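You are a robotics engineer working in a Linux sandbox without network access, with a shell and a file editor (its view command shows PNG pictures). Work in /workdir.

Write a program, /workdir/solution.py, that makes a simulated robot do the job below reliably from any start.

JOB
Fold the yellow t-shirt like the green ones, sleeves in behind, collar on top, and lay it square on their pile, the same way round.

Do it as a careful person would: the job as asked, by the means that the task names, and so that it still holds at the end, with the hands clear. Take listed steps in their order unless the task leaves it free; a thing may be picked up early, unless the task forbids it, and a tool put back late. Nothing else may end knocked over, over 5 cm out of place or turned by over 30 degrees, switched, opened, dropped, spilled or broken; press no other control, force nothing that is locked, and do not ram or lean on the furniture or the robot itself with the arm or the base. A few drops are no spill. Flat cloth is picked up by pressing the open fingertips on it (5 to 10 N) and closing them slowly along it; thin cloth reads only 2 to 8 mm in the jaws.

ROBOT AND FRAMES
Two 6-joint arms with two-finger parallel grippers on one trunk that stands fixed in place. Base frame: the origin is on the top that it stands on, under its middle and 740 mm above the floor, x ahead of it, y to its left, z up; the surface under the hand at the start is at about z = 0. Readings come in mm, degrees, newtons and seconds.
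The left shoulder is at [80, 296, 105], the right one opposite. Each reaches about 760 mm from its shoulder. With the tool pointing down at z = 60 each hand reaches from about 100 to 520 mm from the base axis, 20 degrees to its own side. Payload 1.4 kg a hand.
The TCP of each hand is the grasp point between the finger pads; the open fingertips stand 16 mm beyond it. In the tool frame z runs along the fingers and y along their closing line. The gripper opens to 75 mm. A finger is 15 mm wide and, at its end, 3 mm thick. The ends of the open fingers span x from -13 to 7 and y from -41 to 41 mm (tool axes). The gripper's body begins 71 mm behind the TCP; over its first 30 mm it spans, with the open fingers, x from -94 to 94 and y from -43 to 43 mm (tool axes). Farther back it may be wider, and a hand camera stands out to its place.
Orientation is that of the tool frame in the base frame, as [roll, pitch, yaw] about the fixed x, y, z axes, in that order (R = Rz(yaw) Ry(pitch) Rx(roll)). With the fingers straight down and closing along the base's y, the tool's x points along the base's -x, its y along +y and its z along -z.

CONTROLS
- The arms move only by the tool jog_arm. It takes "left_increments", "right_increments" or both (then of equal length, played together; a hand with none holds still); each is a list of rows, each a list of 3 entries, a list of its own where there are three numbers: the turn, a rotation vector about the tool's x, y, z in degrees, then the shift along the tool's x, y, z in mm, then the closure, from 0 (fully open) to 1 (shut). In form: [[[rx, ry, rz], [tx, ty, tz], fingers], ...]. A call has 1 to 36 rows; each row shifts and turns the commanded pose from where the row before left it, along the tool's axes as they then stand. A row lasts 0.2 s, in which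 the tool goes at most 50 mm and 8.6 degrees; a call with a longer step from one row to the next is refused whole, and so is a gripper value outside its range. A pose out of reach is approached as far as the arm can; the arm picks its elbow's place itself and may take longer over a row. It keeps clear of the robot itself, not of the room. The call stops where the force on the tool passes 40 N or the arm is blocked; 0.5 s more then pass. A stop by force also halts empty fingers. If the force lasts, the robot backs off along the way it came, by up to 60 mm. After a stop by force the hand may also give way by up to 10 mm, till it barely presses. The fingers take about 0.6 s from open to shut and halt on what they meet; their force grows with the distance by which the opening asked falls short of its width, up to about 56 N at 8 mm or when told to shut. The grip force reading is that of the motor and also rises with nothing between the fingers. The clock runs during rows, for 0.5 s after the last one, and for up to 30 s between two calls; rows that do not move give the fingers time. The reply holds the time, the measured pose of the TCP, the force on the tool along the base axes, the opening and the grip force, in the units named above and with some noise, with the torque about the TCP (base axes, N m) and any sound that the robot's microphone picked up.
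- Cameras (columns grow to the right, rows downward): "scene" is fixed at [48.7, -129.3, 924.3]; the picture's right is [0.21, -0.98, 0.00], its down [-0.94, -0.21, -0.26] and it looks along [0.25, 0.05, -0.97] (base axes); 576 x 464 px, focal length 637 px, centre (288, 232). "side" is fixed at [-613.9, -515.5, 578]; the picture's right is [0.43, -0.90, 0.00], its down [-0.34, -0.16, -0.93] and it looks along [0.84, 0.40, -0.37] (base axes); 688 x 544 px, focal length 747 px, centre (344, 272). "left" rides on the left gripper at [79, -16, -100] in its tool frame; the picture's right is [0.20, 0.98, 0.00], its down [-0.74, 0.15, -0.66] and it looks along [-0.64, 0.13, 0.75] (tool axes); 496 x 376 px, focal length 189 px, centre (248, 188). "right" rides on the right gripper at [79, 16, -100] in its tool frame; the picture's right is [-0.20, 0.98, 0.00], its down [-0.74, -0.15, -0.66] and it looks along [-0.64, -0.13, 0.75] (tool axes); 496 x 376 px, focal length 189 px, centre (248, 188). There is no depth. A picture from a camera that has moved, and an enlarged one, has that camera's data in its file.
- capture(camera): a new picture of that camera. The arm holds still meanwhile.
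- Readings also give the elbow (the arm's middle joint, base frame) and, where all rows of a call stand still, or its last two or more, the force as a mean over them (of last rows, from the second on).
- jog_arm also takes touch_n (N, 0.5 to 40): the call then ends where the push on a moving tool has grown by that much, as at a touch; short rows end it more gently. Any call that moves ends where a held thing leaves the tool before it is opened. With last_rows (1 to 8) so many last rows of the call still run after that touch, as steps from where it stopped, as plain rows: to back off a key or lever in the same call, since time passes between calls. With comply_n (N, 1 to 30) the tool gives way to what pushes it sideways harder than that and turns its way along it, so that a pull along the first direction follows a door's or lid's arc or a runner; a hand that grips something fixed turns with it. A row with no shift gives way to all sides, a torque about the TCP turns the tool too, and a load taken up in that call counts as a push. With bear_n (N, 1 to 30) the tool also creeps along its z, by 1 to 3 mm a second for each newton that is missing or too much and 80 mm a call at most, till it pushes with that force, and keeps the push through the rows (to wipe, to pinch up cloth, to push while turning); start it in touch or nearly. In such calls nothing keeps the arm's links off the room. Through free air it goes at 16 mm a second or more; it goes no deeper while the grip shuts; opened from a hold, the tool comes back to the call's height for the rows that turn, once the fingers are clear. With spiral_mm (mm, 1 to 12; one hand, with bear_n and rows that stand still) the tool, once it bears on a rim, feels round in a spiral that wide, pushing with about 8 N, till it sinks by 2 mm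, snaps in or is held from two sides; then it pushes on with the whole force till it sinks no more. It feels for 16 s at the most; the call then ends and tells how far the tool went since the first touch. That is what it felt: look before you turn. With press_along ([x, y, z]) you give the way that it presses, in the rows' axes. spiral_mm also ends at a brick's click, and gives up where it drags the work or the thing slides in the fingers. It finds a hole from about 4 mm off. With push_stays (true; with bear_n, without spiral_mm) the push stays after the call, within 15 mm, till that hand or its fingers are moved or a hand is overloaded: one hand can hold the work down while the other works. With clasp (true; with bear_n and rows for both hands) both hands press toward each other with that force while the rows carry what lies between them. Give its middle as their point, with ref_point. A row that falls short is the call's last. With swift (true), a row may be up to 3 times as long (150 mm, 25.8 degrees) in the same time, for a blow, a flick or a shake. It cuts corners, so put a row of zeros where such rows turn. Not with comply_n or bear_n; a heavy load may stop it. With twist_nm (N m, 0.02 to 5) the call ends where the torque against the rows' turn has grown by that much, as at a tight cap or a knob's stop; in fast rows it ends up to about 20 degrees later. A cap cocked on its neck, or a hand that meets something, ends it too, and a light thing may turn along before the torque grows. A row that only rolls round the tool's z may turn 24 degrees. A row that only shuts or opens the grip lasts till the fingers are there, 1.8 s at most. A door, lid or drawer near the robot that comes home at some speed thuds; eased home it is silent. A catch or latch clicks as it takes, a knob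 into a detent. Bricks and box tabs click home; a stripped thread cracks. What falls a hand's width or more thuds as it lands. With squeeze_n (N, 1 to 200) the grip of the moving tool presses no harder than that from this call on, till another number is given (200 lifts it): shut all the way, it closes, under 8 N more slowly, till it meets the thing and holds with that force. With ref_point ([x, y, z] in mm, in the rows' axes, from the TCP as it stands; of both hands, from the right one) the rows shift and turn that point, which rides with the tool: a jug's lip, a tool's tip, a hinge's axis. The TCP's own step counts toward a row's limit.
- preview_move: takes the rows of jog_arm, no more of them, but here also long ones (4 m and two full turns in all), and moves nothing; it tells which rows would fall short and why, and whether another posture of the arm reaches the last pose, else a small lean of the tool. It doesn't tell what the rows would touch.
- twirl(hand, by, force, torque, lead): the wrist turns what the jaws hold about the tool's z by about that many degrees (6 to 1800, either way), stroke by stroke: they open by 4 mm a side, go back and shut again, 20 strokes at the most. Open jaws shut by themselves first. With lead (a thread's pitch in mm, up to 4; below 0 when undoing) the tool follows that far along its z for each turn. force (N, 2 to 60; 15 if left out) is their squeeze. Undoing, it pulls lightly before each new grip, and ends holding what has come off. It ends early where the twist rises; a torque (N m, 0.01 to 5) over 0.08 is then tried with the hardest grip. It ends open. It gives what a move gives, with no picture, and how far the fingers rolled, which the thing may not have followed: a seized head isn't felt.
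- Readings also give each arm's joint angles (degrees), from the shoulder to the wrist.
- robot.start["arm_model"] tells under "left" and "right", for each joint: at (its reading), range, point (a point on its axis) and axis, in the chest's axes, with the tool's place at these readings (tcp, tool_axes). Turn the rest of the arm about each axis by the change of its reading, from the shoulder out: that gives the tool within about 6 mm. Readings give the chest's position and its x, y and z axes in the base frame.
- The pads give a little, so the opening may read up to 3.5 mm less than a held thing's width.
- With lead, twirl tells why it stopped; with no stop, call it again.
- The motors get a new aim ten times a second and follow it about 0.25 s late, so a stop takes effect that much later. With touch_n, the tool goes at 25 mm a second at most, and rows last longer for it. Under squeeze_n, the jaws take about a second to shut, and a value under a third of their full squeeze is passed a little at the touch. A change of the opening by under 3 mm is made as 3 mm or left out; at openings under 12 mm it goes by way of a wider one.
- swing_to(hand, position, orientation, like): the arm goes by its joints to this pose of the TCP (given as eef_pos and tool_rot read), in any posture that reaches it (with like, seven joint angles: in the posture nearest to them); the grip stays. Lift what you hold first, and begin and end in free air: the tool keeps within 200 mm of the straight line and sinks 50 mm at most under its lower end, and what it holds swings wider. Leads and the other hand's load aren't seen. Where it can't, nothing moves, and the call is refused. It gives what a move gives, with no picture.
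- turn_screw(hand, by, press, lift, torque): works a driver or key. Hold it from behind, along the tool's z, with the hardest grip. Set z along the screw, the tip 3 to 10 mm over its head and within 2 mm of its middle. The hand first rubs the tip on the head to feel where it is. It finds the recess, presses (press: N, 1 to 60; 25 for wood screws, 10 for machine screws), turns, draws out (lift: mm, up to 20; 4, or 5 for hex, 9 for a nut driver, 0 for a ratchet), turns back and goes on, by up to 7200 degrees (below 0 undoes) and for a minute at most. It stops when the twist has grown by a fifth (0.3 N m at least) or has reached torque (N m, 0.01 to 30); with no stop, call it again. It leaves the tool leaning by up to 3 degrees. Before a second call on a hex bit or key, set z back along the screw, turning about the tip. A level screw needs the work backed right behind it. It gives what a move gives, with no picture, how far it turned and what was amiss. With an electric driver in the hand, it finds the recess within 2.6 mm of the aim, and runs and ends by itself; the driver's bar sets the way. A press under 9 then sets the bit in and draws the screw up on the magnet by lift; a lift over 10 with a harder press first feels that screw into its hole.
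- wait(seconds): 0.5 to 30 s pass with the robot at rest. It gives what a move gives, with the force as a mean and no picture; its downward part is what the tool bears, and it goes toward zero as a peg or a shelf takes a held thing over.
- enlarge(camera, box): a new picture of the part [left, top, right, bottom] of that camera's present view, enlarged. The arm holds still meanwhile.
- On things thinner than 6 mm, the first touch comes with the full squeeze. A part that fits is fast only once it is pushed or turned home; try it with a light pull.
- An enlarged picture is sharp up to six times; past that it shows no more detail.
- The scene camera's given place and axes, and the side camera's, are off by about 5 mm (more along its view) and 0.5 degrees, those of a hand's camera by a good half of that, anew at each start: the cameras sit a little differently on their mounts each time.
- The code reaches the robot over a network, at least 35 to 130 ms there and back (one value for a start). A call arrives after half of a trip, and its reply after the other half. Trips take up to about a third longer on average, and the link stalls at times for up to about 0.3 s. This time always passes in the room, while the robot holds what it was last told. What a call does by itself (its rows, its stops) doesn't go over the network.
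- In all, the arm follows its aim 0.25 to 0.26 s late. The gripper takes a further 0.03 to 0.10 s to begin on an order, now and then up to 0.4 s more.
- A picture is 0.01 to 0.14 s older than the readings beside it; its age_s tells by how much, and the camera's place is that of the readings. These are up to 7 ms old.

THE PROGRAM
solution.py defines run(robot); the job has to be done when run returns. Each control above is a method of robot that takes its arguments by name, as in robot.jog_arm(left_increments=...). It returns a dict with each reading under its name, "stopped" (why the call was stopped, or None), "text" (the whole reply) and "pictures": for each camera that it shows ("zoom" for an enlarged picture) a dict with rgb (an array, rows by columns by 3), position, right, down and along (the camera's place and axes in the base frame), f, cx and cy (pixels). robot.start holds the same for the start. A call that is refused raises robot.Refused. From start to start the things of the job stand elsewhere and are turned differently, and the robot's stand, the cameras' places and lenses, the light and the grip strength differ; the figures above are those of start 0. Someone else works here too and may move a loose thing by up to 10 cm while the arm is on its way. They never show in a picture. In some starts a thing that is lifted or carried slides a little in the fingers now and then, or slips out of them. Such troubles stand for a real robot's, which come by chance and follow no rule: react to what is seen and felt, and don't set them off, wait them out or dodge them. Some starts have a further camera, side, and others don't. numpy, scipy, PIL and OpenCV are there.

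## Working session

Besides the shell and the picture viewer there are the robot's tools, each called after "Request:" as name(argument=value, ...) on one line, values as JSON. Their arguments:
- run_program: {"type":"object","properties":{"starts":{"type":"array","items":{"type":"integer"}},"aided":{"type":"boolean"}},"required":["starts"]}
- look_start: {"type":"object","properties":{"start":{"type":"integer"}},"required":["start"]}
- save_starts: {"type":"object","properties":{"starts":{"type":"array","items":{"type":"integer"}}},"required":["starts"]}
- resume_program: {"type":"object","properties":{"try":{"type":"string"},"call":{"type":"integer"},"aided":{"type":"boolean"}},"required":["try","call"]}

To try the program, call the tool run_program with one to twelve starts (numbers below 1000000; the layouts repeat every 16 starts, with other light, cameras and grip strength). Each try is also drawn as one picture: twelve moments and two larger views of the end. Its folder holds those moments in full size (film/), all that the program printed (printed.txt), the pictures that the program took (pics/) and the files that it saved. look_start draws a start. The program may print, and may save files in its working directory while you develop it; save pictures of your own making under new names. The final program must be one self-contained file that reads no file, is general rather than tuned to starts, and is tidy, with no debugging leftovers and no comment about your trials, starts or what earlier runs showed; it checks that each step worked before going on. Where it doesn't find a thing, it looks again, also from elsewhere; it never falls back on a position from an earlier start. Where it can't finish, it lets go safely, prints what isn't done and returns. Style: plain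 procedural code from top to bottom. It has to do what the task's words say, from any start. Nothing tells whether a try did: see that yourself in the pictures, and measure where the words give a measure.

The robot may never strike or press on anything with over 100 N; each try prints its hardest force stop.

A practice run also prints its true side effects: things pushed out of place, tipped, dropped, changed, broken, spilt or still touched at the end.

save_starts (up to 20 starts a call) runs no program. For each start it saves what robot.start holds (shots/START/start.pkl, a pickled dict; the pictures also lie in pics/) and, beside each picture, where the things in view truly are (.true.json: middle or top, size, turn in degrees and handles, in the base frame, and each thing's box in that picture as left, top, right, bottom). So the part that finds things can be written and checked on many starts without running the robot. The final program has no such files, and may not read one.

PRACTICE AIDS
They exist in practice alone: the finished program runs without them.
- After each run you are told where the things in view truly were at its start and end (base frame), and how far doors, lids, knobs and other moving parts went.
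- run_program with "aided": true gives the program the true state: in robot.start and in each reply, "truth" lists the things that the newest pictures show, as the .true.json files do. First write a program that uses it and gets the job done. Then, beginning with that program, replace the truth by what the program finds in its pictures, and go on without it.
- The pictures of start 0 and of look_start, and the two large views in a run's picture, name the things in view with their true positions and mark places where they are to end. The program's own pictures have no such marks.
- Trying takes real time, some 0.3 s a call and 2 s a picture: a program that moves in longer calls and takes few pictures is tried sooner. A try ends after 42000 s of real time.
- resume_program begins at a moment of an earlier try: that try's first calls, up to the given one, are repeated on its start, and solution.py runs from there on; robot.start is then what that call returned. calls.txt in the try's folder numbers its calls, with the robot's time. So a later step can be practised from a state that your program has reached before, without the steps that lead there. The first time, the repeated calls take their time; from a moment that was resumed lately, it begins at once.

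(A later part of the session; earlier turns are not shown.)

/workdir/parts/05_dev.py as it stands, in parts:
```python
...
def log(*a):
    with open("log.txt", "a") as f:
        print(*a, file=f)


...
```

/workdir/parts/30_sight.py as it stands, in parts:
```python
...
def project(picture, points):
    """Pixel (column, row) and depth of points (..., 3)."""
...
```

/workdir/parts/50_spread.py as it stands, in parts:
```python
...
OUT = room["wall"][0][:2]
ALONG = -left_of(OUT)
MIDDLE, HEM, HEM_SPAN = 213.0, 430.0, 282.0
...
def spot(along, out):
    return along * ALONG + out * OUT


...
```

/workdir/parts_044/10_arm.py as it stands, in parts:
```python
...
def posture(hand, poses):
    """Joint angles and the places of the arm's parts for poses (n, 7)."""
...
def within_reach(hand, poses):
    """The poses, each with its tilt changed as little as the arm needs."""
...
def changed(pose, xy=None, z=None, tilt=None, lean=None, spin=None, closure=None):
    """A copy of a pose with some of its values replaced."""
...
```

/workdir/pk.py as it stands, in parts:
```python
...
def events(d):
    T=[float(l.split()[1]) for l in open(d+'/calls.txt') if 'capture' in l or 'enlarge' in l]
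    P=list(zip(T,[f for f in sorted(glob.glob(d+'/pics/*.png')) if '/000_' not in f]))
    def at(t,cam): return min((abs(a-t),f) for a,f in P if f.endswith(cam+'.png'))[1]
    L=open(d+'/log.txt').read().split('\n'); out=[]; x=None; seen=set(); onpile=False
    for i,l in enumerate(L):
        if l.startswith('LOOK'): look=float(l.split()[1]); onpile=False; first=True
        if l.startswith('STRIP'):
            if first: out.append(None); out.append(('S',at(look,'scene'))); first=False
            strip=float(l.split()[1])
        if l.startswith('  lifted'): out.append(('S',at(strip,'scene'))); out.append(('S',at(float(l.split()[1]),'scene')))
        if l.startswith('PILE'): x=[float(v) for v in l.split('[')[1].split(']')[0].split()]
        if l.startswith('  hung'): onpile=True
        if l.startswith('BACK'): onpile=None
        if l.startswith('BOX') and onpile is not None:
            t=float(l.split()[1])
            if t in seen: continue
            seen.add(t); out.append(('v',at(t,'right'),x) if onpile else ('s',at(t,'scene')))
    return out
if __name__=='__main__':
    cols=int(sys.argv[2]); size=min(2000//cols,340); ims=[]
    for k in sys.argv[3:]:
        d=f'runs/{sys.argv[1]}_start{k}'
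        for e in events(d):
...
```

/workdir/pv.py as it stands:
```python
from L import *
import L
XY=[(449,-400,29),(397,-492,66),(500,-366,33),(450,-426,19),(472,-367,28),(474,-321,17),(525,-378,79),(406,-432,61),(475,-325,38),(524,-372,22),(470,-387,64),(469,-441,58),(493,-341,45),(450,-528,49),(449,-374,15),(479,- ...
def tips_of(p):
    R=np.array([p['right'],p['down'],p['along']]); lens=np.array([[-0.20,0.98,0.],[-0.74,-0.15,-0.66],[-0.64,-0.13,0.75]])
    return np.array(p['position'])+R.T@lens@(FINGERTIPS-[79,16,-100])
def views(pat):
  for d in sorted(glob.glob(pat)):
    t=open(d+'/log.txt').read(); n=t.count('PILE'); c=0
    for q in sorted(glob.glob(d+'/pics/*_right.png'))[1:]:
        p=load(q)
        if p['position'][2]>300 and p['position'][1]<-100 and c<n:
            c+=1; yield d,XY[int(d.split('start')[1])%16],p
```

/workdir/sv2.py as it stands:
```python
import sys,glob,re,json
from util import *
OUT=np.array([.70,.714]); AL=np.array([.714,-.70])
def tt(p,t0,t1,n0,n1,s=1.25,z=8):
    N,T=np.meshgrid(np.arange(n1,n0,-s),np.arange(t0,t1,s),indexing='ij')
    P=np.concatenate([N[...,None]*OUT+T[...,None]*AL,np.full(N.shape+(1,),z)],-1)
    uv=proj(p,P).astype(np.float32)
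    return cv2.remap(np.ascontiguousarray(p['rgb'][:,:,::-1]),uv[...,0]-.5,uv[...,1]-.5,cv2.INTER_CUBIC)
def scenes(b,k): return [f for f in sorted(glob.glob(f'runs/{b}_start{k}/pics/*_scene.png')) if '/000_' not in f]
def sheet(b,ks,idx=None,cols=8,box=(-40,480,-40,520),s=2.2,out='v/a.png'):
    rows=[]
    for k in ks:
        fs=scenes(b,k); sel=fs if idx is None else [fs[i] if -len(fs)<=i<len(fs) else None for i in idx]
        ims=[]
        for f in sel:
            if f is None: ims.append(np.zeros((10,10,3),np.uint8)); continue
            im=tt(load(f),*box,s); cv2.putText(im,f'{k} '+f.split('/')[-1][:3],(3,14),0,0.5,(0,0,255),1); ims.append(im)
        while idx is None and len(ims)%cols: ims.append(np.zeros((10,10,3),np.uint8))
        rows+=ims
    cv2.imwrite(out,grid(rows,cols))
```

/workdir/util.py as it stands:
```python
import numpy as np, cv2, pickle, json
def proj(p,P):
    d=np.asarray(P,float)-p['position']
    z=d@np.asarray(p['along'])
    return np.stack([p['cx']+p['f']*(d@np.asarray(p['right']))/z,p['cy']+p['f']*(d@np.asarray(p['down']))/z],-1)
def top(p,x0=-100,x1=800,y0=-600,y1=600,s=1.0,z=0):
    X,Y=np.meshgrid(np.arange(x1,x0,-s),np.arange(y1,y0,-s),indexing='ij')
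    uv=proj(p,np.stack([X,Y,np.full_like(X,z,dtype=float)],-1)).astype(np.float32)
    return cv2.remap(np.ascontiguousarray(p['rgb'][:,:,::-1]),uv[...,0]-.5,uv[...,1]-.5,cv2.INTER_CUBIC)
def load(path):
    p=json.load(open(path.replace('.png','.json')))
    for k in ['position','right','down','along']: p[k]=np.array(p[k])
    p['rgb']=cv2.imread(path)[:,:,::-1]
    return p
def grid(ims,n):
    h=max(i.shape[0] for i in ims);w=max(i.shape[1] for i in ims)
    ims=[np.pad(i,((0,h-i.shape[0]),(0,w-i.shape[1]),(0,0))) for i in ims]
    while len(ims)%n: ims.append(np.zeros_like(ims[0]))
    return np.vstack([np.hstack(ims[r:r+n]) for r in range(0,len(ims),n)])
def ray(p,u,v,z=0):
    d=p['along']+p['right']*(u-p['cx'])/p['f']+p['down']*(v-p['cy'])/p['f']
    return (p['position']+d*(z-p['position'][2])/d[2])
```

View /workdir/v/a.png

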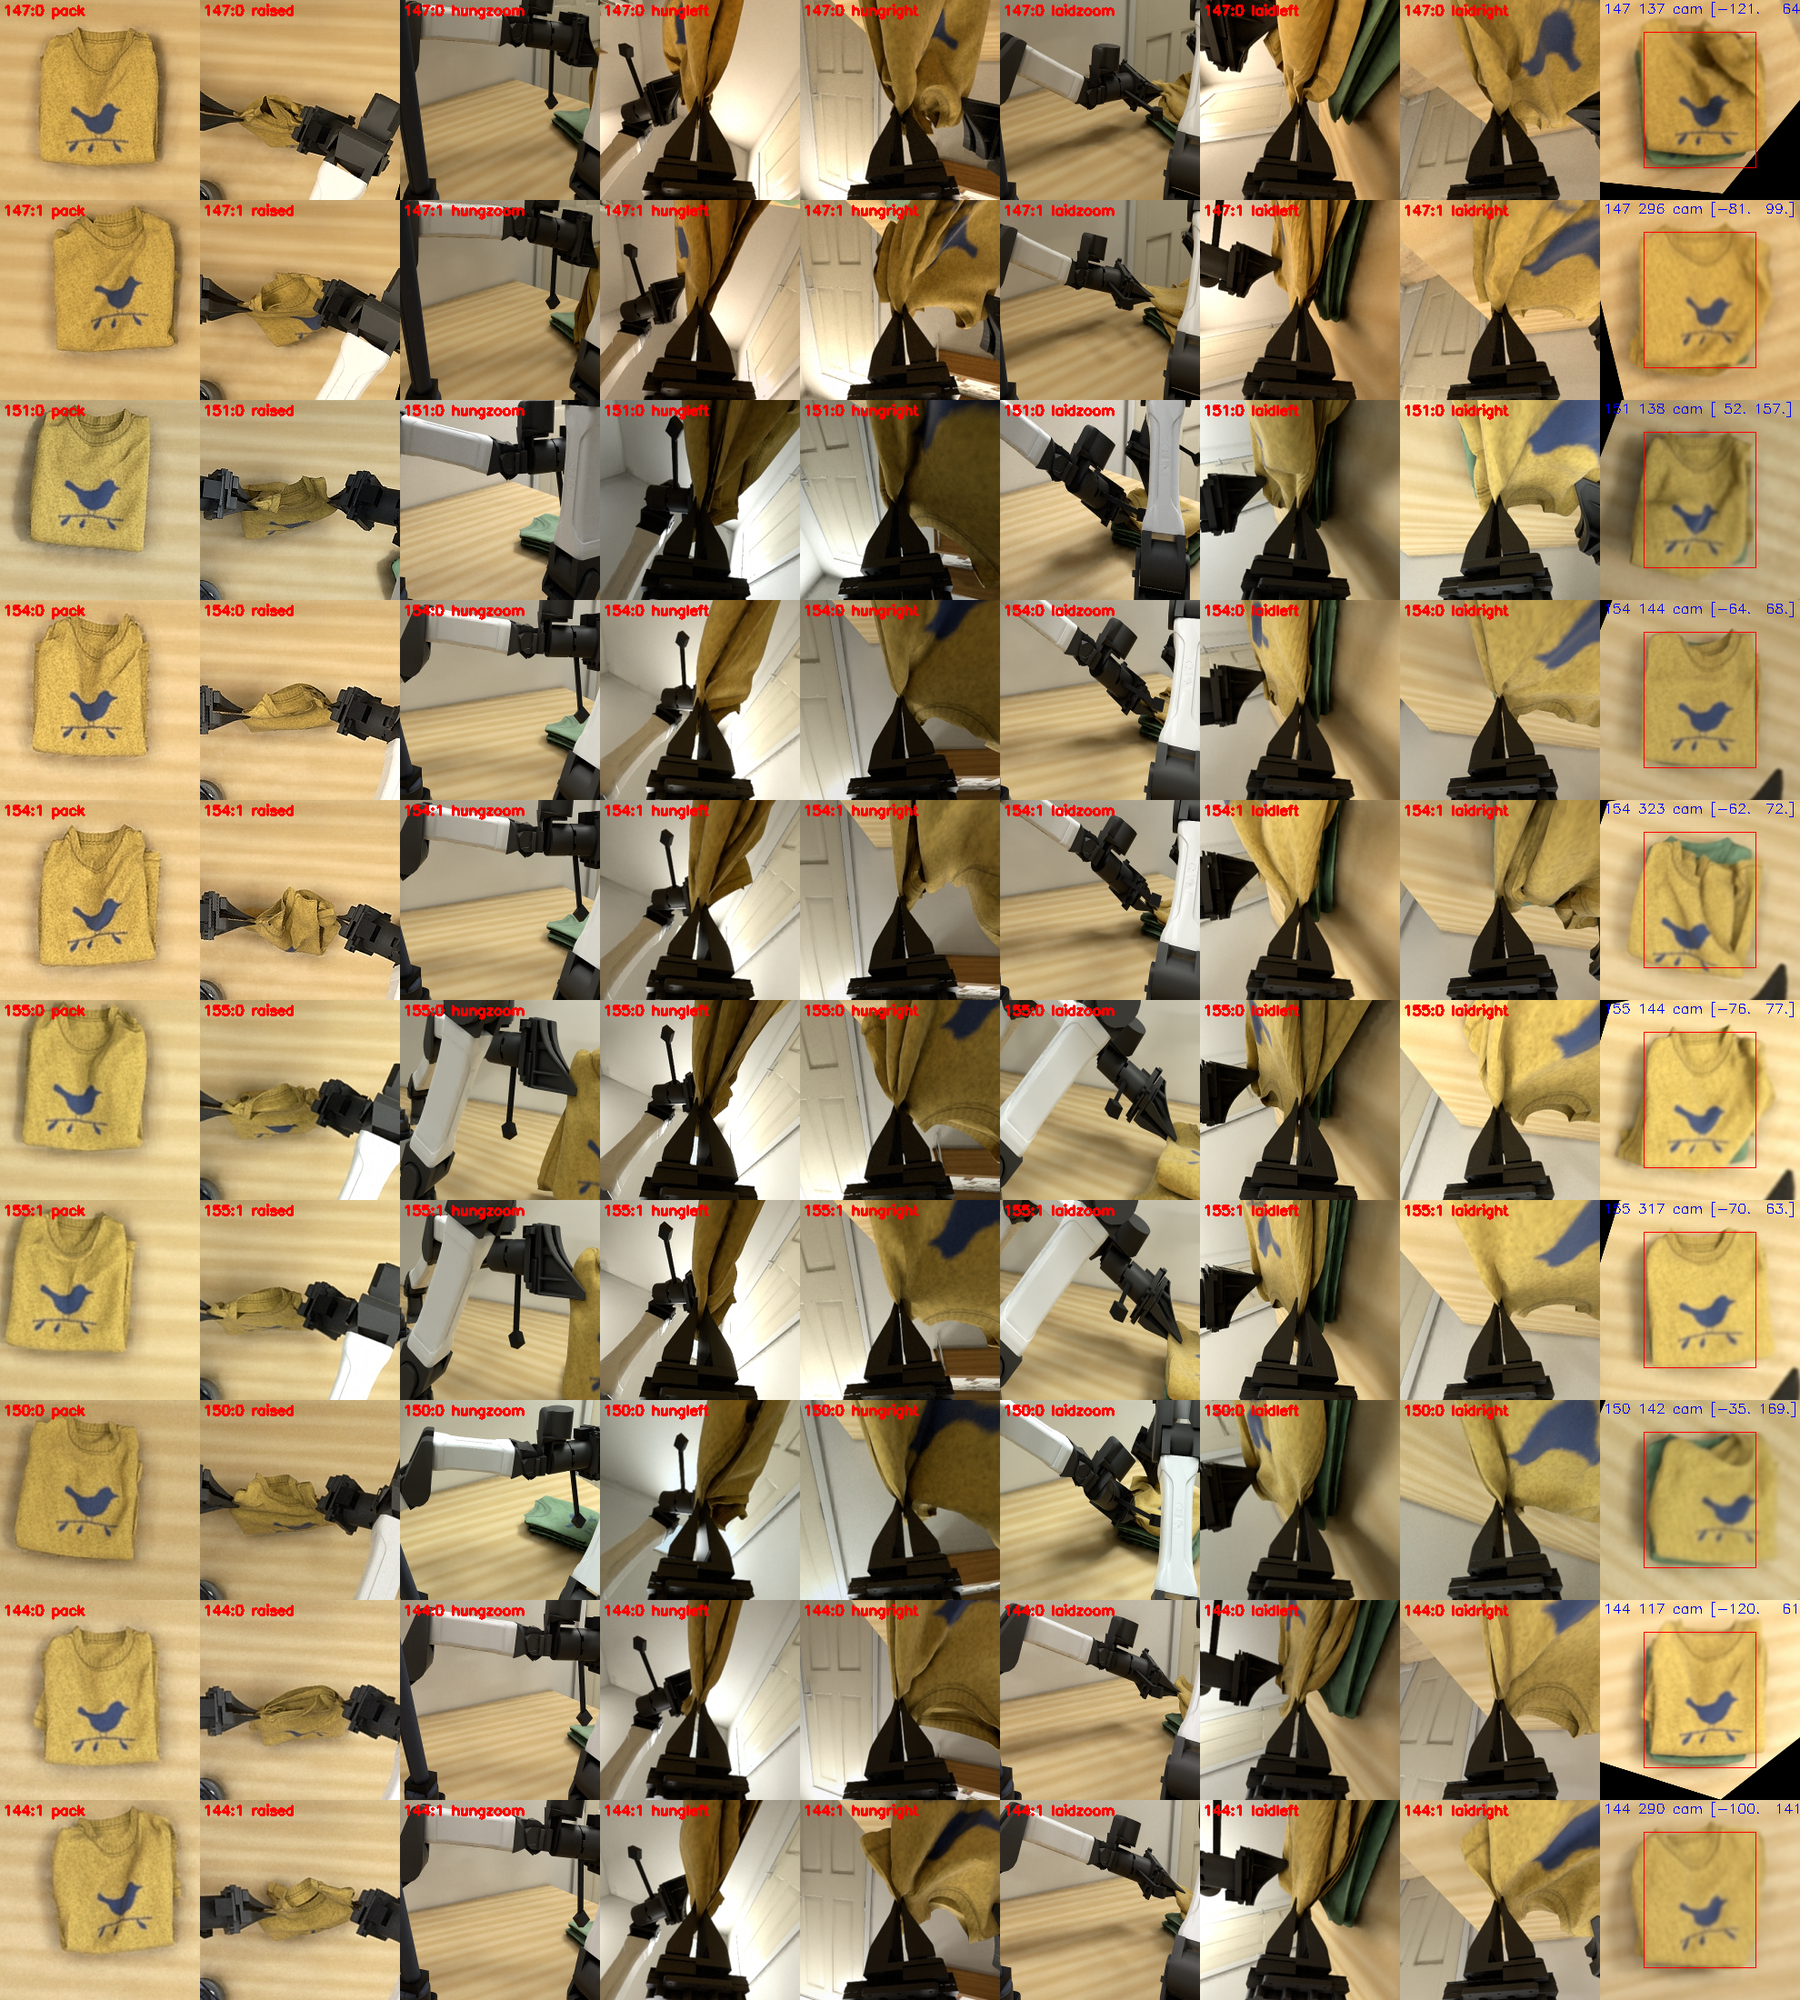

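```bash
cd /workdir && cat > gr.py <<'E'
import glob,re,json,sys,numpy as np
np.set_printoptions(suppress=True,linewidth=250)
def arr(s): return [np.array([float(v) for v in re.split(r'[,\s]+',t.strip()) if v]) for t in re.findall(r'\[([^\[\]]*)\]',s)]
for d in sorted(glob.glob(f'runs/{sys.argv[1]}_*')):
    L=open(d+'/log.txt').read().split('\n'); on=False
    for l in L:
        if l.startswith('BOX') and not on: a=arr(l); mid,size=a; h=np.radians(float(l.split(']')[1].split()[0])); F=np.array([[np.cos(h),np.sin(h)],[-np.sin(h),np.cos(h)]])
        if l.startswith('  holds left'): on=True; s=f'{d[5:8]}_{d[-3:]} {size.astype(int)} '
        if not on: continue
        if l.startswith('  holds'): s+=l.split()[1][0]+' hem'+str(arr(l)[0].astype(int).tolist()).replace(' ','')+' '+'/'.join(l.split(']')[1].split())+' '
        if l.startswith('  edge'): s+='e'+l.split()[2].replace('.5','')+' '
        if l.startswith('  pinch'): s+='P'+str((F@(arr(l)[0][:2]-mid)).round().astype(int).tolist()).replace(' ','')+' g'+l.split()[-1]+' '
        if l.startswith(('  raised','  hung','  laid')):
            a=arr(l); s+=l.split()[0][0]+str(round(np.linalg.norm(a[0][:2]-a[2][:2])))+f'dz{a[0][2]-a[2][2]:.0f} '
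        if l.startswith('FINAL'): print(s,re.sub(r'\.?\s+',' ',l[6:])); on=False
E
python gr.py '04[47]'
```

```text
044_128 [217 191] l hem[46,94] 54/94 r hem[42,-102] 54/101 e8 P[50,47] g6.5 e9 P[63,-72] g7.6 r142dz9 h140dz15 l143dz1  [ -3 -14.] 4 [213 200.] green 6
044_130 [225 198] l hem[42,99] 57/99 r hem[12,-83] 57/101 e5 P[51,53] g6.6 e-5 eNone P[69,-39] g7.4 r118dz8 h100dz19 l111dz-7  [12 0.] 6 [231 205.] green 3
044_132 [231 194] l hem[44,79] 61/93 r hem[21,-96] 61/95 e-0 e21 P[48,28] g8.2 e10 P[70,-71] g4.0 r116dz5 h112dz15 l112dz23  [23 6.] 0 [251 212.] green 0
044_133 [218 196] l hem[72,83] 69/89 r hem[23,-95] 54/100 e15 P[62,51] g4.8 eNone P[65,-72] g4.1 r133dz2 h124dz4 l129dz11  [-3 9.] 1 [212 210.] green 0
044_137 [219 191] l hem[58,94] 55/94 r hem[54,-89] 55/94 e6 P[50,46] g6.9 e11 P[64,-63] g7.2 r136dz2 h124dz16 l133dz1  [17 -8.] 2 [213 199.] green 18
044_140 [231 193] l hem[38,95] 60/93 r hem[43,-78] 60/94 e8 P[59,51] g5.9 eNone P[73,-53] g5.9 r126dz5 h116dz12 l118dz4  [-0 1.] 5 [233 202.] green 0
044_142 [222 187] l hem[55,85] 56/92 r hem[57,-90] 56/91 e9 P[48,52] g6.3 e10 P[59,-62] g6.7 r128dz7 h125dz16 l128dz24  [6 2.] 3 [212 197.] green 7
044_143 [221 197] l hem[61,97] 58/99 r hem[55,-94] 56/100 e8 P[52,57] g6.7 e1 eNone P[58,-60] g4.8 r132dz10 h125dz11 l132dz3  [-0 0.] 4 [218 201.] green 0
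047_134 [216 195] l hem[53,97] 50/96 r hem[54,-98] 51/99 e17 e10 P[42,57] g5.3 e11 P[54,-67] g7.4 r148dz19 h148dz28  [-51 -7.] 6 [166 210.] green 72
047_134 [225 202] l hem[45,99] 45/99 r hem[55,-96] 52/99 e6 P[39,54] g7.4 e8 P[58,-71] g3.1 e17 P[41,-67] g6.5 r144dz9 h138dz12 l144dz-23  [ -5 -16.] 3 [223 201.] green 0
047_144 [217 193] l hem[70,90] 67/93 r hem[66,-94] 63/97 e7 P[62,45] g6.8 e6 P[69,-70] g4.7 r156dz3 h154dz8 l148dz9  [14 -9.] 1 [217 198.] green 11
047_144 [221 200] l hem[58,89] 55/100 r hem[40,-93] 43/100 e7 P[49,53] g6.8 e-0 e12 P[41,-57] g6.5 r144dz3 h139dz8 l135dz24  [3 7.] -1 [229 212.] green 0
047_145 [225 195] l hem[45,94] 44/96 r hem[51,-91] 48/96 e9 P[38,54] g6.5 e8 P[51,-66] g6.8 r141dz4 h141dz16 l147dz2  [ 5 -18.] -2 [216 197.] green 11
047_145 [225 193] l hem[38,97] 45/96 r hem[60,-89] 57/96 e8 P[38,52] g6.5 eNone P[65,-63] g4.4 r142dz0 h143dz11 l144dz-7  [ 4 -4.] -3 [216 202.] green 18
047_146 [228 200] l hem[60,95] 57/96 r hem[35,-104] 46/106 e3 P[52,51] g4.7 eNone P[58,-87] g0.0 e14 P[40,-76] g7.3 r154dz5 h153dz13 l153dz-4  [ 3 -6.] 1 [222 208.] green 0
047_147 [218 195] l hem[69,99] 66/97 r hem[50,-90] 47/98 e-0 e12 P[55,44] g7.4 e29 e31 e-12 P[61,-131] g0.0 e6 eNone P[33,-51] g8.2 r130dz6 h121dz16 l120dz14  [15 -2.] 0 [216 207.] green 13
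047_147 [224 198] l hem[55,97] 52/99 r hem[30,-82] 44/102 e8 P[45,58] g6.6 eNone P[50,-60] g4.2 r152dz4 h146dz14 l148dz3  [-6 0.] -6 [243 216.] green 0
047_149 [218 183] l hem[62,83] 59/87 r hem[46,-94] 43/91 e19 e7 P[53,60] g4.4 e11 P[48,-63] g4.8 r148dz3 h146dz8 l148dz11  [-3 -5.] 1 [217 203.] green 0
047_150 [225 193] l hem[38,96] 45/92 r hem[52,-92] 49/95 e3 P[42,43] g6.3 e7 P[53,-63] g6.9 r146dz5 h143dz11 l148dz-11  [ -1 -20.] 0 [207 208.] green 4
047_151 [220 186] l hem[44,88] 42/92 r hem[51,-76] 48/92 e8 P[37,50] g4.8 e15 P[56,-53] g3.3 r126dz5 h123dz15 l117dz3  [-8 15.] -6 [232 188.] green 0
047_154 [222 187] l hem[57,93] 54/93 r hem[58,-89] 55/94 e11 P[52,47] g6.6 eNone P[60,-64] g3.9 r145dz5 h139dz15 l143dz-1  [-1 -2.] -3 [216 194.] green 0
047_154 [220 194] l hem[66,89] 63/90 r hem[58,-98] 55/101 e7 P[57,51] g6.0 eNone P[58,-82] g0.0 e12 P[50,-78] g2.8 r152dz7 h141dz10 l146dz-6  [-17 9.] -12 [194 200.] green 26
047_155 [229 194] l hem[52,94] 49/95 r hem[46,-90] 47/100 e11 P[44,51] g7.3 e34 e1 e4 P[55,-77] g4.8 r158dz6 h154dz9 l155dz-13  [-5 2.] -13 [240 211.] green 0
047_155 [220 195] l hem[48,89] 45/96 r hem[51,-94] 48/96 e3 e12 P[38,41] g7.8 e32 e4 P[56,-85] g4.6 r147dz3 h147dz8 l152dz-8  [ 0 -12.] 5 [217 201.] green 0
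047_157 [218 193] l hem[46,90] 43/93 r hem[33,-86] 41/92 e1 e13 P[38,39] g7.0 e17 P[47,-61] g6.7 r123dz6 h125dz15 l125dz-3  [-6 -4.] 2 [216 201.] green 0
```

```bash
cd /workdir && cat > eg.py <<'E'
# eg.py BATCH hand k...: the hand camera's pictures at the pack's pinch
from pk import *
def pics(d,hand):
    T=[float(l.split()[1]) for l in open(d+'/calls.txt') if 'capture' in l or 'enlarge' in l]
    P=[(t,f) for t,f in zip(T,[f for f in sorted(glob.glob(d+'/pics/*.png')) if '/000_' not in f]) if f.endswith(hand+'.png')]
    on=False; out=[]; t=0; n=-1; k=0
    for l in open(d+'/log.txt'):
        if l.startswith('  holds left'): on=True; n+=1
        if l.startswith(('  raised','LOOK')): on=False
        if l.startswith('  hover'): t=float(l.split()[1]); k=0
        if on and l.startswith('  edge '+hand):
            out.append((n,l.split()[2],[f for a,f in P if a>t][k])); k+=1
    return out
if __name__=='__main__':
    ims=[]
    for k in sys.argv[3:]:
        for n,e,f in pics(f'runs/{sys.argv[1]}_start{k}',sys.argv[2]):
            im=cv2.resize(cv2.imread(f)[:250,100:400],(330,275)); cv2.putText(im,f'{k}:{n} {e}',(3,16),0,0.6,(0,0,255),2); ims.append(im)
    cv2.imwrite('v/a.png',grid(ims,6))
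E
python eg.py 047 right 134 144 145 146 147 149 150 151 154 155 157
```

```text
(no output)
```

View /workdir/v/a.png

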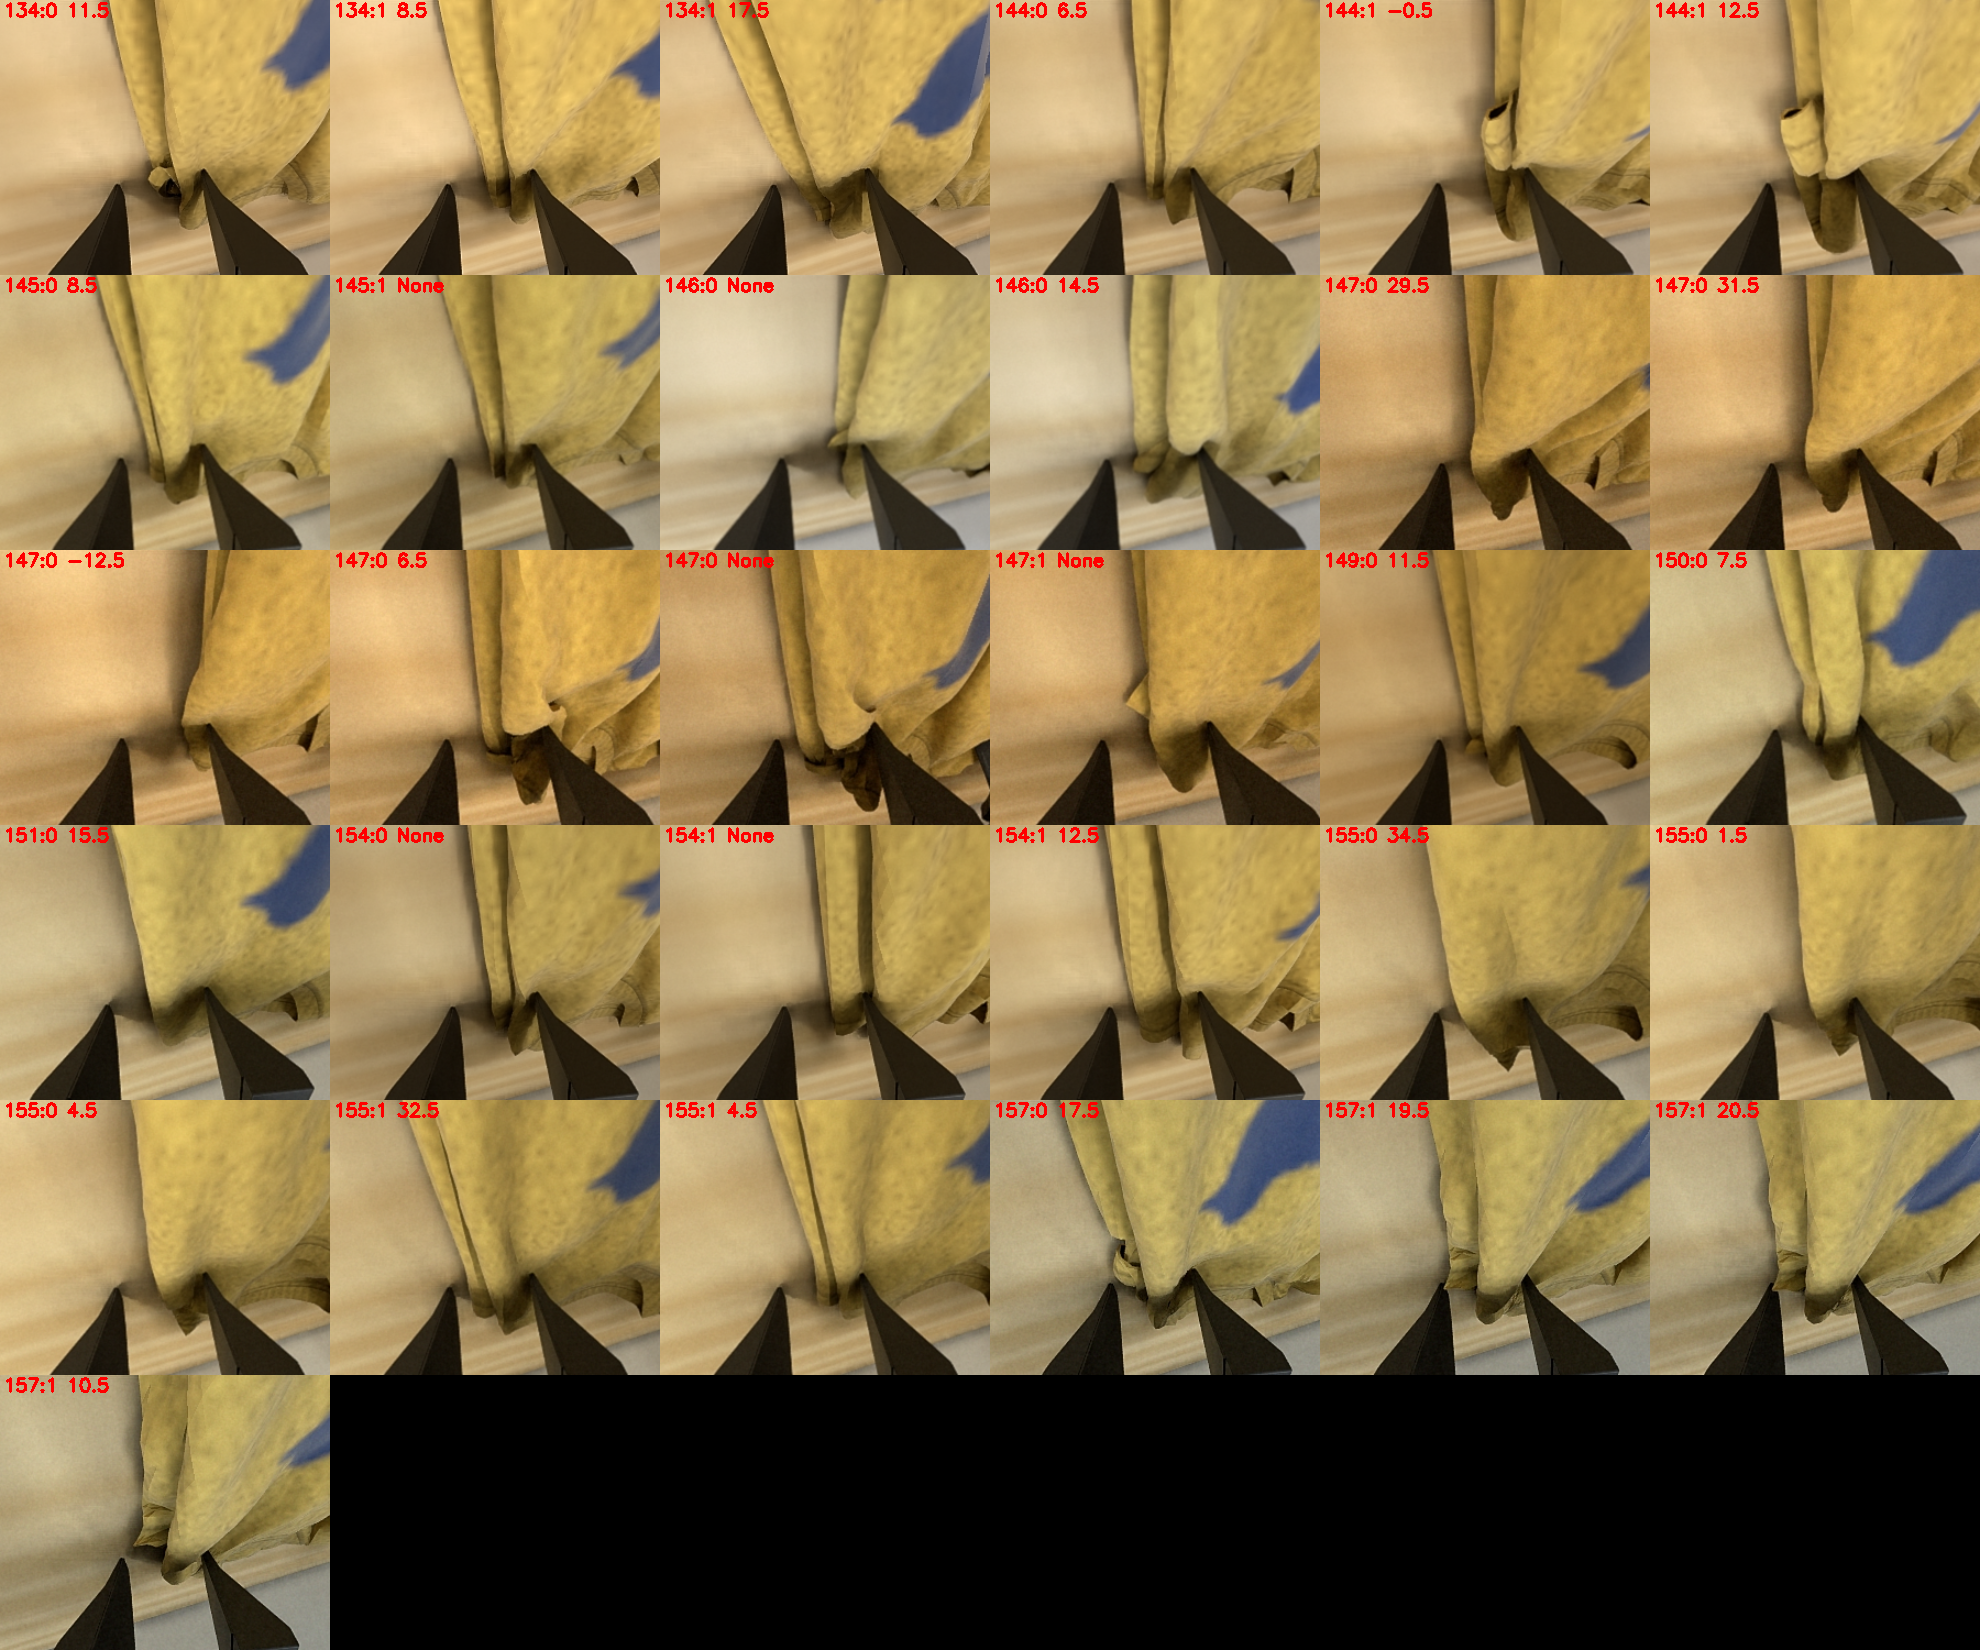

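```bash
cd /workdir && cat L.py && python - <<'E'
from L import *
import os
# pictures whose view contains the wall at (t=100..400, z=650)
best=[]
for f in glob.glob('runs/047_start14[4-9]/pics/*.png')+glob.glob('runs/047_start15*/pics/*.png'):
    if 'zoom' in f: continue
    j=json.load(open(f[:-4]+'.json'))
    p={k:(np.array(v) if isinstance(v,list) else v) for k,v in j.items()}
    P=np.array([[*spot(t,500.0),650.0] for t in (-100,0,100,200,300,400)])
    try: u,z=project(p,P)
    except Exception as e: print(j.keys(),e); break
    ok=(z>30)&(u[:,0]>0)&(u[:,0]<2*p['cx'])&(u[:,1]>0)&(u[:,1]<2*p['cy'])
    if ok.sum()>=3: best.append((ok.sum(),f,p['position'].round()))
best.sort(key=lambda b:-b[0]); print(len(best)); 
for b in best[:40]: print(b)
E
```

```text
import glob,re,pickle,json,numpy as np,cv2
from util import load,grid,top
exec(''.join(open(f).read() for f in sorted(glob.glob('/workdir/parts/[0-7]*.py'))))
def log(*a): print(*a)
def start(i): return pickle.load(open(f'/workdir/shots/{i}/start.pkl','rb'))
def zooms(run): return sorted(glob.glob(f'/workdir/runs/{run}/pics/*zoom.png'))
16
(np.int64(6), 'runs/047_start146/pics/131_right.png', array([ 310., -588.,  208.]))
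(np.int64(6), 'runs/047_start149/pics/124_right.png', array([ 253., -512.,  213.]))
(np.int64(6), 'runs/047_start145/pics/344_right.png', array([ 288., -575.,  196.]))
(np.int64(6), 'runs/047_start155/pics/306_right.png', array([ 362., -569.,  190.]))
(np.int64(6), 'runs/047_start155/pics/132_right.png', array([ 350., -574.,  195.]))
(np.int64(6), 'runs/047_start154/pics/132_right.png', array([ 363., -553.,  198.]))
(np.int64(6), 'runs/047_start154/pics/312_right.png', array([ 362., -561.,  208.]))
(np.int64(6), 'runs/047_start157/pics/144_right.png', array([ 306., -579.,  188.]))
(np.int64(6), 'runs/047_start150/pics/130_right.png', array([ 444., -517.,  196.]))
(np.int64(5), 'runs/047_start144/pics/104_right.png', array([ 264., -595.,  220.]))
(np.int64(5), 'runs/047_start144/pics/279_right.png', array([ 255., -596.,  206.]))
(np.int64(5), 'runs/047_start147/pics/125_right.png', array([ 211., -576.,  196.]))
(np.int64(5), 'runs/047_start147/pics/285_right.png', array([ 236., -590.,  190.]))
(np.int64(5), 'runs/047_start145/pics/144_right.png', array([ 259., -573.,  189.]))
(np.int64(5), 'runs/047_start151/pics/126_right.png', array([ 257., -538.,  161.]))
(np.int64(4), 'runs/047_start157/pics/395_right.png', array([ 218., -590.,  209.]))
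```

```bash
cd /workdir && python - <<'E'
from L import *
# wall-plane view: t horizontally, z vertically
ims=[]
T,Z=np.meshgrid(np.arange(-500,800,2.0),np.arange(1100,-50,-2.0))
for f in ['runs/047_start146/pics/131_right.png','runs/047_start149/pics/124_right.png','runs/047_start150/pics/130_right.png','start0/pics/000_side.png','runs/047_start144/pics/031_scene.png','runs/047_start149/pics/032_scene.png']:
    p=load(f); P=np.concatenate([T[...,None]*ALONG+541*OUT,Z[...,None]],-1); u,z=project(p,P); u[z<30]=-10
    im=cv2.remap(cv2.imread(f),u[...,0].astype(np.float32),u[...,1].astype(np.float32),cv2.INTER_CUBIC)
    for zz in range(0,1100,200): cv2.putText(im,str(zz),(2,(1100-zz)//2),0,0.4,(0,0,255),1); cv2.line(im,(0,(1100-zz)//2),(30,(1100-zz)//2),(0,0,255),1)
    for t in range(-400,800,200): cv2.putText(im,str(t),((t+500)//2,570),0,0.4,(0,0,255),1)
    c=np.array(p['position']); print(f,(c[:2]@ALONG).round(),(c[:2]@OUT).round(),c[2])
    ims.append(im)
cv2.imwrite('v/a.png',grid(ims,3))
E
```

```text
runs/047_start146/pics/131_right.png 633.0 -203.0 208.3
runs/047_start149/pics/124_right.png 539.0 -189.0 212.9
runs/047_start150/pics/130_right.png 678.0 -59.0 196.4
start0/pics/000_side.png -77.0 -798.0 578.0
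runs/047_start144/pics/031_scene.png 220.0 97.0 976.6
runs/047_start149/pics/032_scene.png 162.0 27.0 956.7
```

View /workdir/v/a.png

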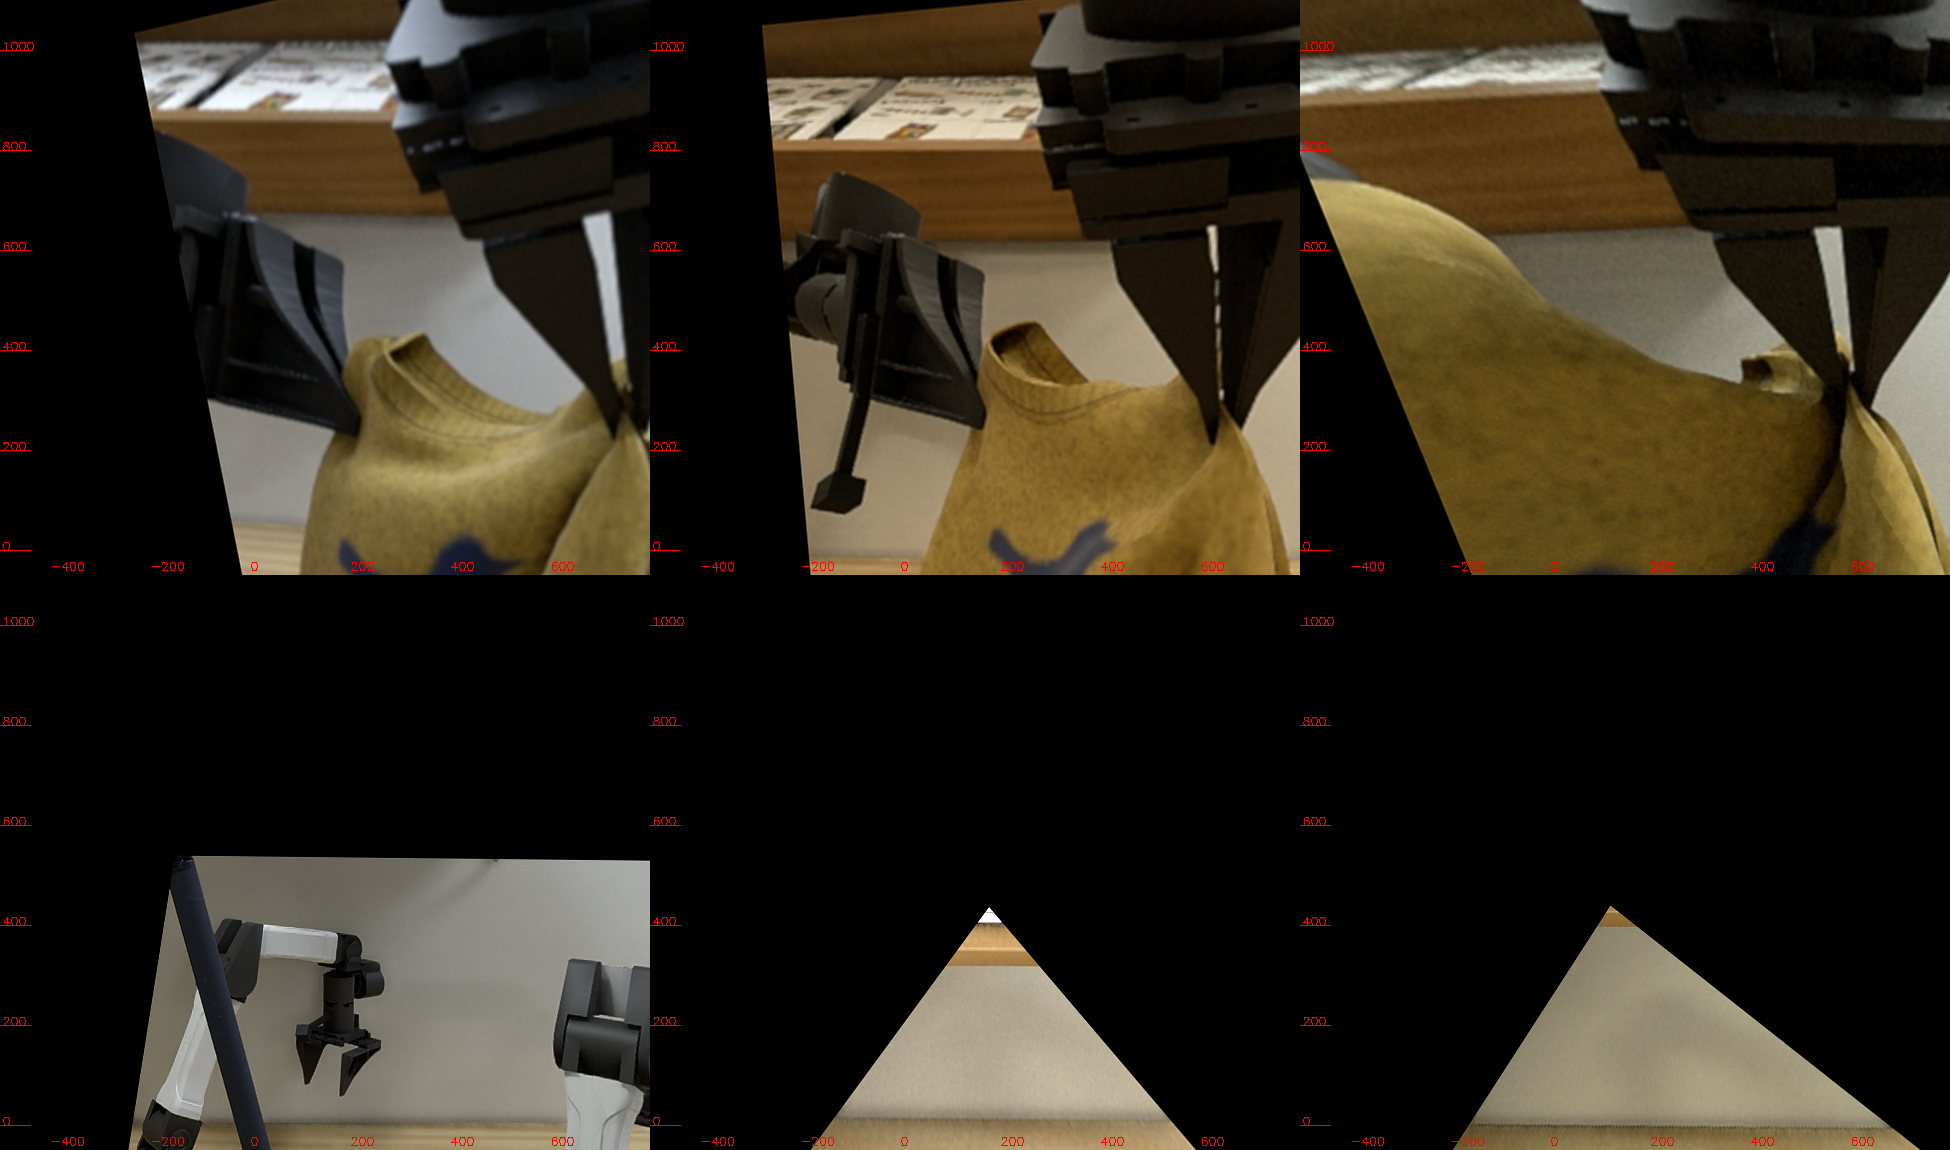

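```bash
cd /workdir && python - <<'E'
from L import *
for p in ([317,257,402,0,0,-13,1],[320,256,416,0,0,-13,1]):
    for tilt in (0,10,20):
        a,s,parts=posture('left',changed(p,tilt=tilt)); print(tilt,{k:(round(v[0,:2]@OUT),round(v[0,2])) for k,v in parts.items() if k in('elbow','wrist','cuff','motor')})
for w in (300,400):
  for out,z in ((400,380),(420,360),(395,340)):
    p=within_reach('left',[*spot(MIDDLE-w/2,out),z,0,0,0,1]); a,s,parts=posture('left',p); print(w,out,z,p[0,3],{k:(round(v[0,:2]@OUT),round(v[0,2])) for k,v in parts.items() if k in('elbow','wrist','cuff','motor')})
E
grep -n "PILE\|corner\|STEP\|slid\|green\|UNFIN" runs/047_start150/log.txt | cut -c1-150; cat tp.py
```

```text
0 {'elbow': (340, 340), 'wrist': (436, 658), 'cuff': (436, 584), 'motor': (466, 584)}
10 {'elbow': (330, 348), 'wrist': (410, 661), 'cuff': (418, 588), 'motor': (447, 597)}
20 {'elbow': (321, 354), 'wrist': (384, 656), 'cuff': (399, 587), 'motor': (428, 604)}
0 {'elbow': (339, 341), 'wrist': (438, 672), 'cuff': (438, 598), 'motor': (467, 598)}
10 {'elbow': (329, 348), 'wrist': (411, 675), 'cuff': (419, 602), 'motor': (449, 611)}
20 {'elbow': (320, 355), 'wrist': (385, 670), 'cuff': (401, 601), 'motor': (429, 618)}
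300 400 380 51.0 {'elbow': (235, 362), 'wrist': (309, 573), 'cuff': (339, 527), 'motor': (356, 565)}
300 420 360 48.0 {'elbow': (236, 363), 'wrist': (326, 562), 'cuff': (358, 512), 'motor': (377, 550)}
300 395 340 45.0 {'elbow': (231, 360), 'wrist': (317, 550), 'cuff': (344, 498), 'motor': (362, 533)}
400 400 380 54.0 {'elbow': (205, 348), 'wrist': (286, 564), 'cuff': (323, 520), 'motor': (342, 561)}
400 420 360 48.0 {'elbow': (213, 355), 'wrist': (311, 562), 'cuff': (348, 512), 'motor': (370, 550)}
400 395 340 45.0 {'elbow': (209, 350), 'wrist': (303, 550), 'cuff': (334, 498), 'motor': (356, 533)}
2:   green [525.0, -378.0, 31.0] 79.0 0
3:   green [524.0, -370.0, 10.0] 76.0 0
59:PILE 124.0 [ 535.2 -369.7   80.     1.4    0.2    5.8] 2.3 True
61:PILE 128.7 [ 513.9 -394.9   81.1   -0.9    4.     9.5] 1.6 True
63:  corner [ 22. -20.]
65:  corner [ 1. -0.]
66:PILE 133.5 [ 537.8 -375.2   80.2    1.4    0.6   -1.9] 1.9 True
67:STEP [-53. 108.]
78:  slid 115 of 120 front 16 lead -36 [ 557. -402.   23.]
80:   green [486.0, -263.0, 31.0] 74.0 0
81:   green [490.0, -277.0, 10.0] 75.0 0
82:PILE 150.2 [ 507.6 -295.2   77.    -3.1   -1.7  -15.3] 1.9 True
84:  corner [20. 22.]
85:PILE 152.9 [ 490.6 -270.8   76.6    0.4    1.    -7.7] 2.4 True
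105:FINAL [ -1. -20.] 0 [207. 208.] green 4
155:   green [488.0, -278.0, 31.0] 72.0 0
156:   green [498.0, -290.0, 10.0] 74.0 0
161:   green [487.0, -280.0, 31.0] 67.0 0
162:   green [498.0, -291.0, 10.0] 74.0 0
174:   green [484.0, -279.0, 31.0] 66.0 0
175:   green [499.0, -292.0, 10.0] 73.0 0
203:   green [476.0, -271.0, 31.0] 66.0 0
204:   green [511.0, -294.0, 10.0] 72.0 0
221:PILE 509.9 [ 463.4 -143.9   66.6   21.4    3.8  -73.3] 4.3 False
223:PILE 511.9 [ 510.8 -170.1   65.8   18.8   -4.8 -100.7] 2.5 False
225:PILE 513.9 [ 520.7 -100.9   63.7   26.2   -4.7  -85.2] 3.6 False
227:PILE 518.3 [ 562.3 -342.7  -22.3   -7.7  -20.5  -81. ] 4.6 False
229:PILE 522.7 [ 514.2 -169.8   65.3   19.1   -5.6 -107.2] 3.1 False
231:PILE 524.8 [ 617.8 -272.4  -23.5   -1.9  -24.9 -139.4] 2.8 False
233:PILE 527.9 [ 369.1 -386.5 -139.2  -46.5    0.2 -316.6] 0.7 False
235:PILE 532.6 [ 554.3 -320.   -22.4   -2.3  -17.9  -73.3] 5.4 False
237:PILE 536.9 [ 613.9 -270.2  -23.7   -2.   -24.9 -143.5] 3.2 False
239:PILE 539.0 [ 622.6 -266.5  -24.2    0.4  -22.6  -76.8] 4.6 False
241:PILE 541.5 [ 502.4 -156.    66.8   20.1   -2.8  -97.4] 3.7 False
243:PILE 543.5 [522.6 -97.2  64.5  26.4  -5.1 -87.2] 3.4 False
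245:PILE 546.0 [ 474.3 -230.5   66.3    5.2    3.6   19.1] 3.9 True
247:PILE 548.4 [ 448.2 -131.6   66.9   21.5    6.1  -54.8] 3.9 False
249:PILE 550.3 [ 512.9 -167.3   65.2   19.2   -5.2 -103. ] 2.6 False
250:UNFINISHED the pile of green t-shirts can't be seen
251:STEP [-21. -88.]
261:  slid 88 of 91 front 8 lead -20 [ 501. -228.   17.]
262:STEP [ 68. -16.]
271:  slid 68 of 70 front 0 lead 20 [ 436. -349.    9.]
from L import *
from pv import XY
import sys,time
box={'middle':spot(213,240),'axis':OUT,'size':np.array([216.,186])}
ways=corner_ways(OUT,CORNER); held={}
for h,s in SIDE.items():
    c=spot(213-s*93,300); g=grips_for({h:(c-42*ways[h],heading(ways[h]),0.0)},4.0)[h]; g=within_reach(h,tipped(h,g,ways[h],18.))[0]; held[h]=changed(g,closure=1.0); aim[h]=held[h]
aim['left']=changed(aim['left'],z=22.,tilt=50.)
print({h:v.round().tolist() for h,v in held.items()}, arms_apart(aim['left'],aim['right']), slack('right',held['right']))
for a in sys.argv[1:]:
    k=int(a.rstrip('n')); x,y,hd=XY[k]; p={'middle':np.array([x,y],float),'axis':toward(hd)}
    if a.endswith('n'): p['middle']=p['middle']+step_nearer(p)
    r=laying_routes(held,box,p); q=plan_paths(r,200.)
    print(a,p['middle'].round(),round(left_reach(p['middle'],p['axis'])),[slack(h,np.array(r[h][1:])).round().astype(int).tolist() for h in SIDE],'path',[slack(h,q[h]).min().round(1) for h in SIDE],'arms',arms_apart(q['left'],q['right']).min().round(),len(q['left']),[round(reach('left',v)) for v in r['left'][5:]])
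    if arms_apart(q['left'],q['right']).min()<25 or len(q['left'])>45:
        for h in SIDE: print('    ',np.array(r[h])[:,3:6].round().astype(int).tolist())
```

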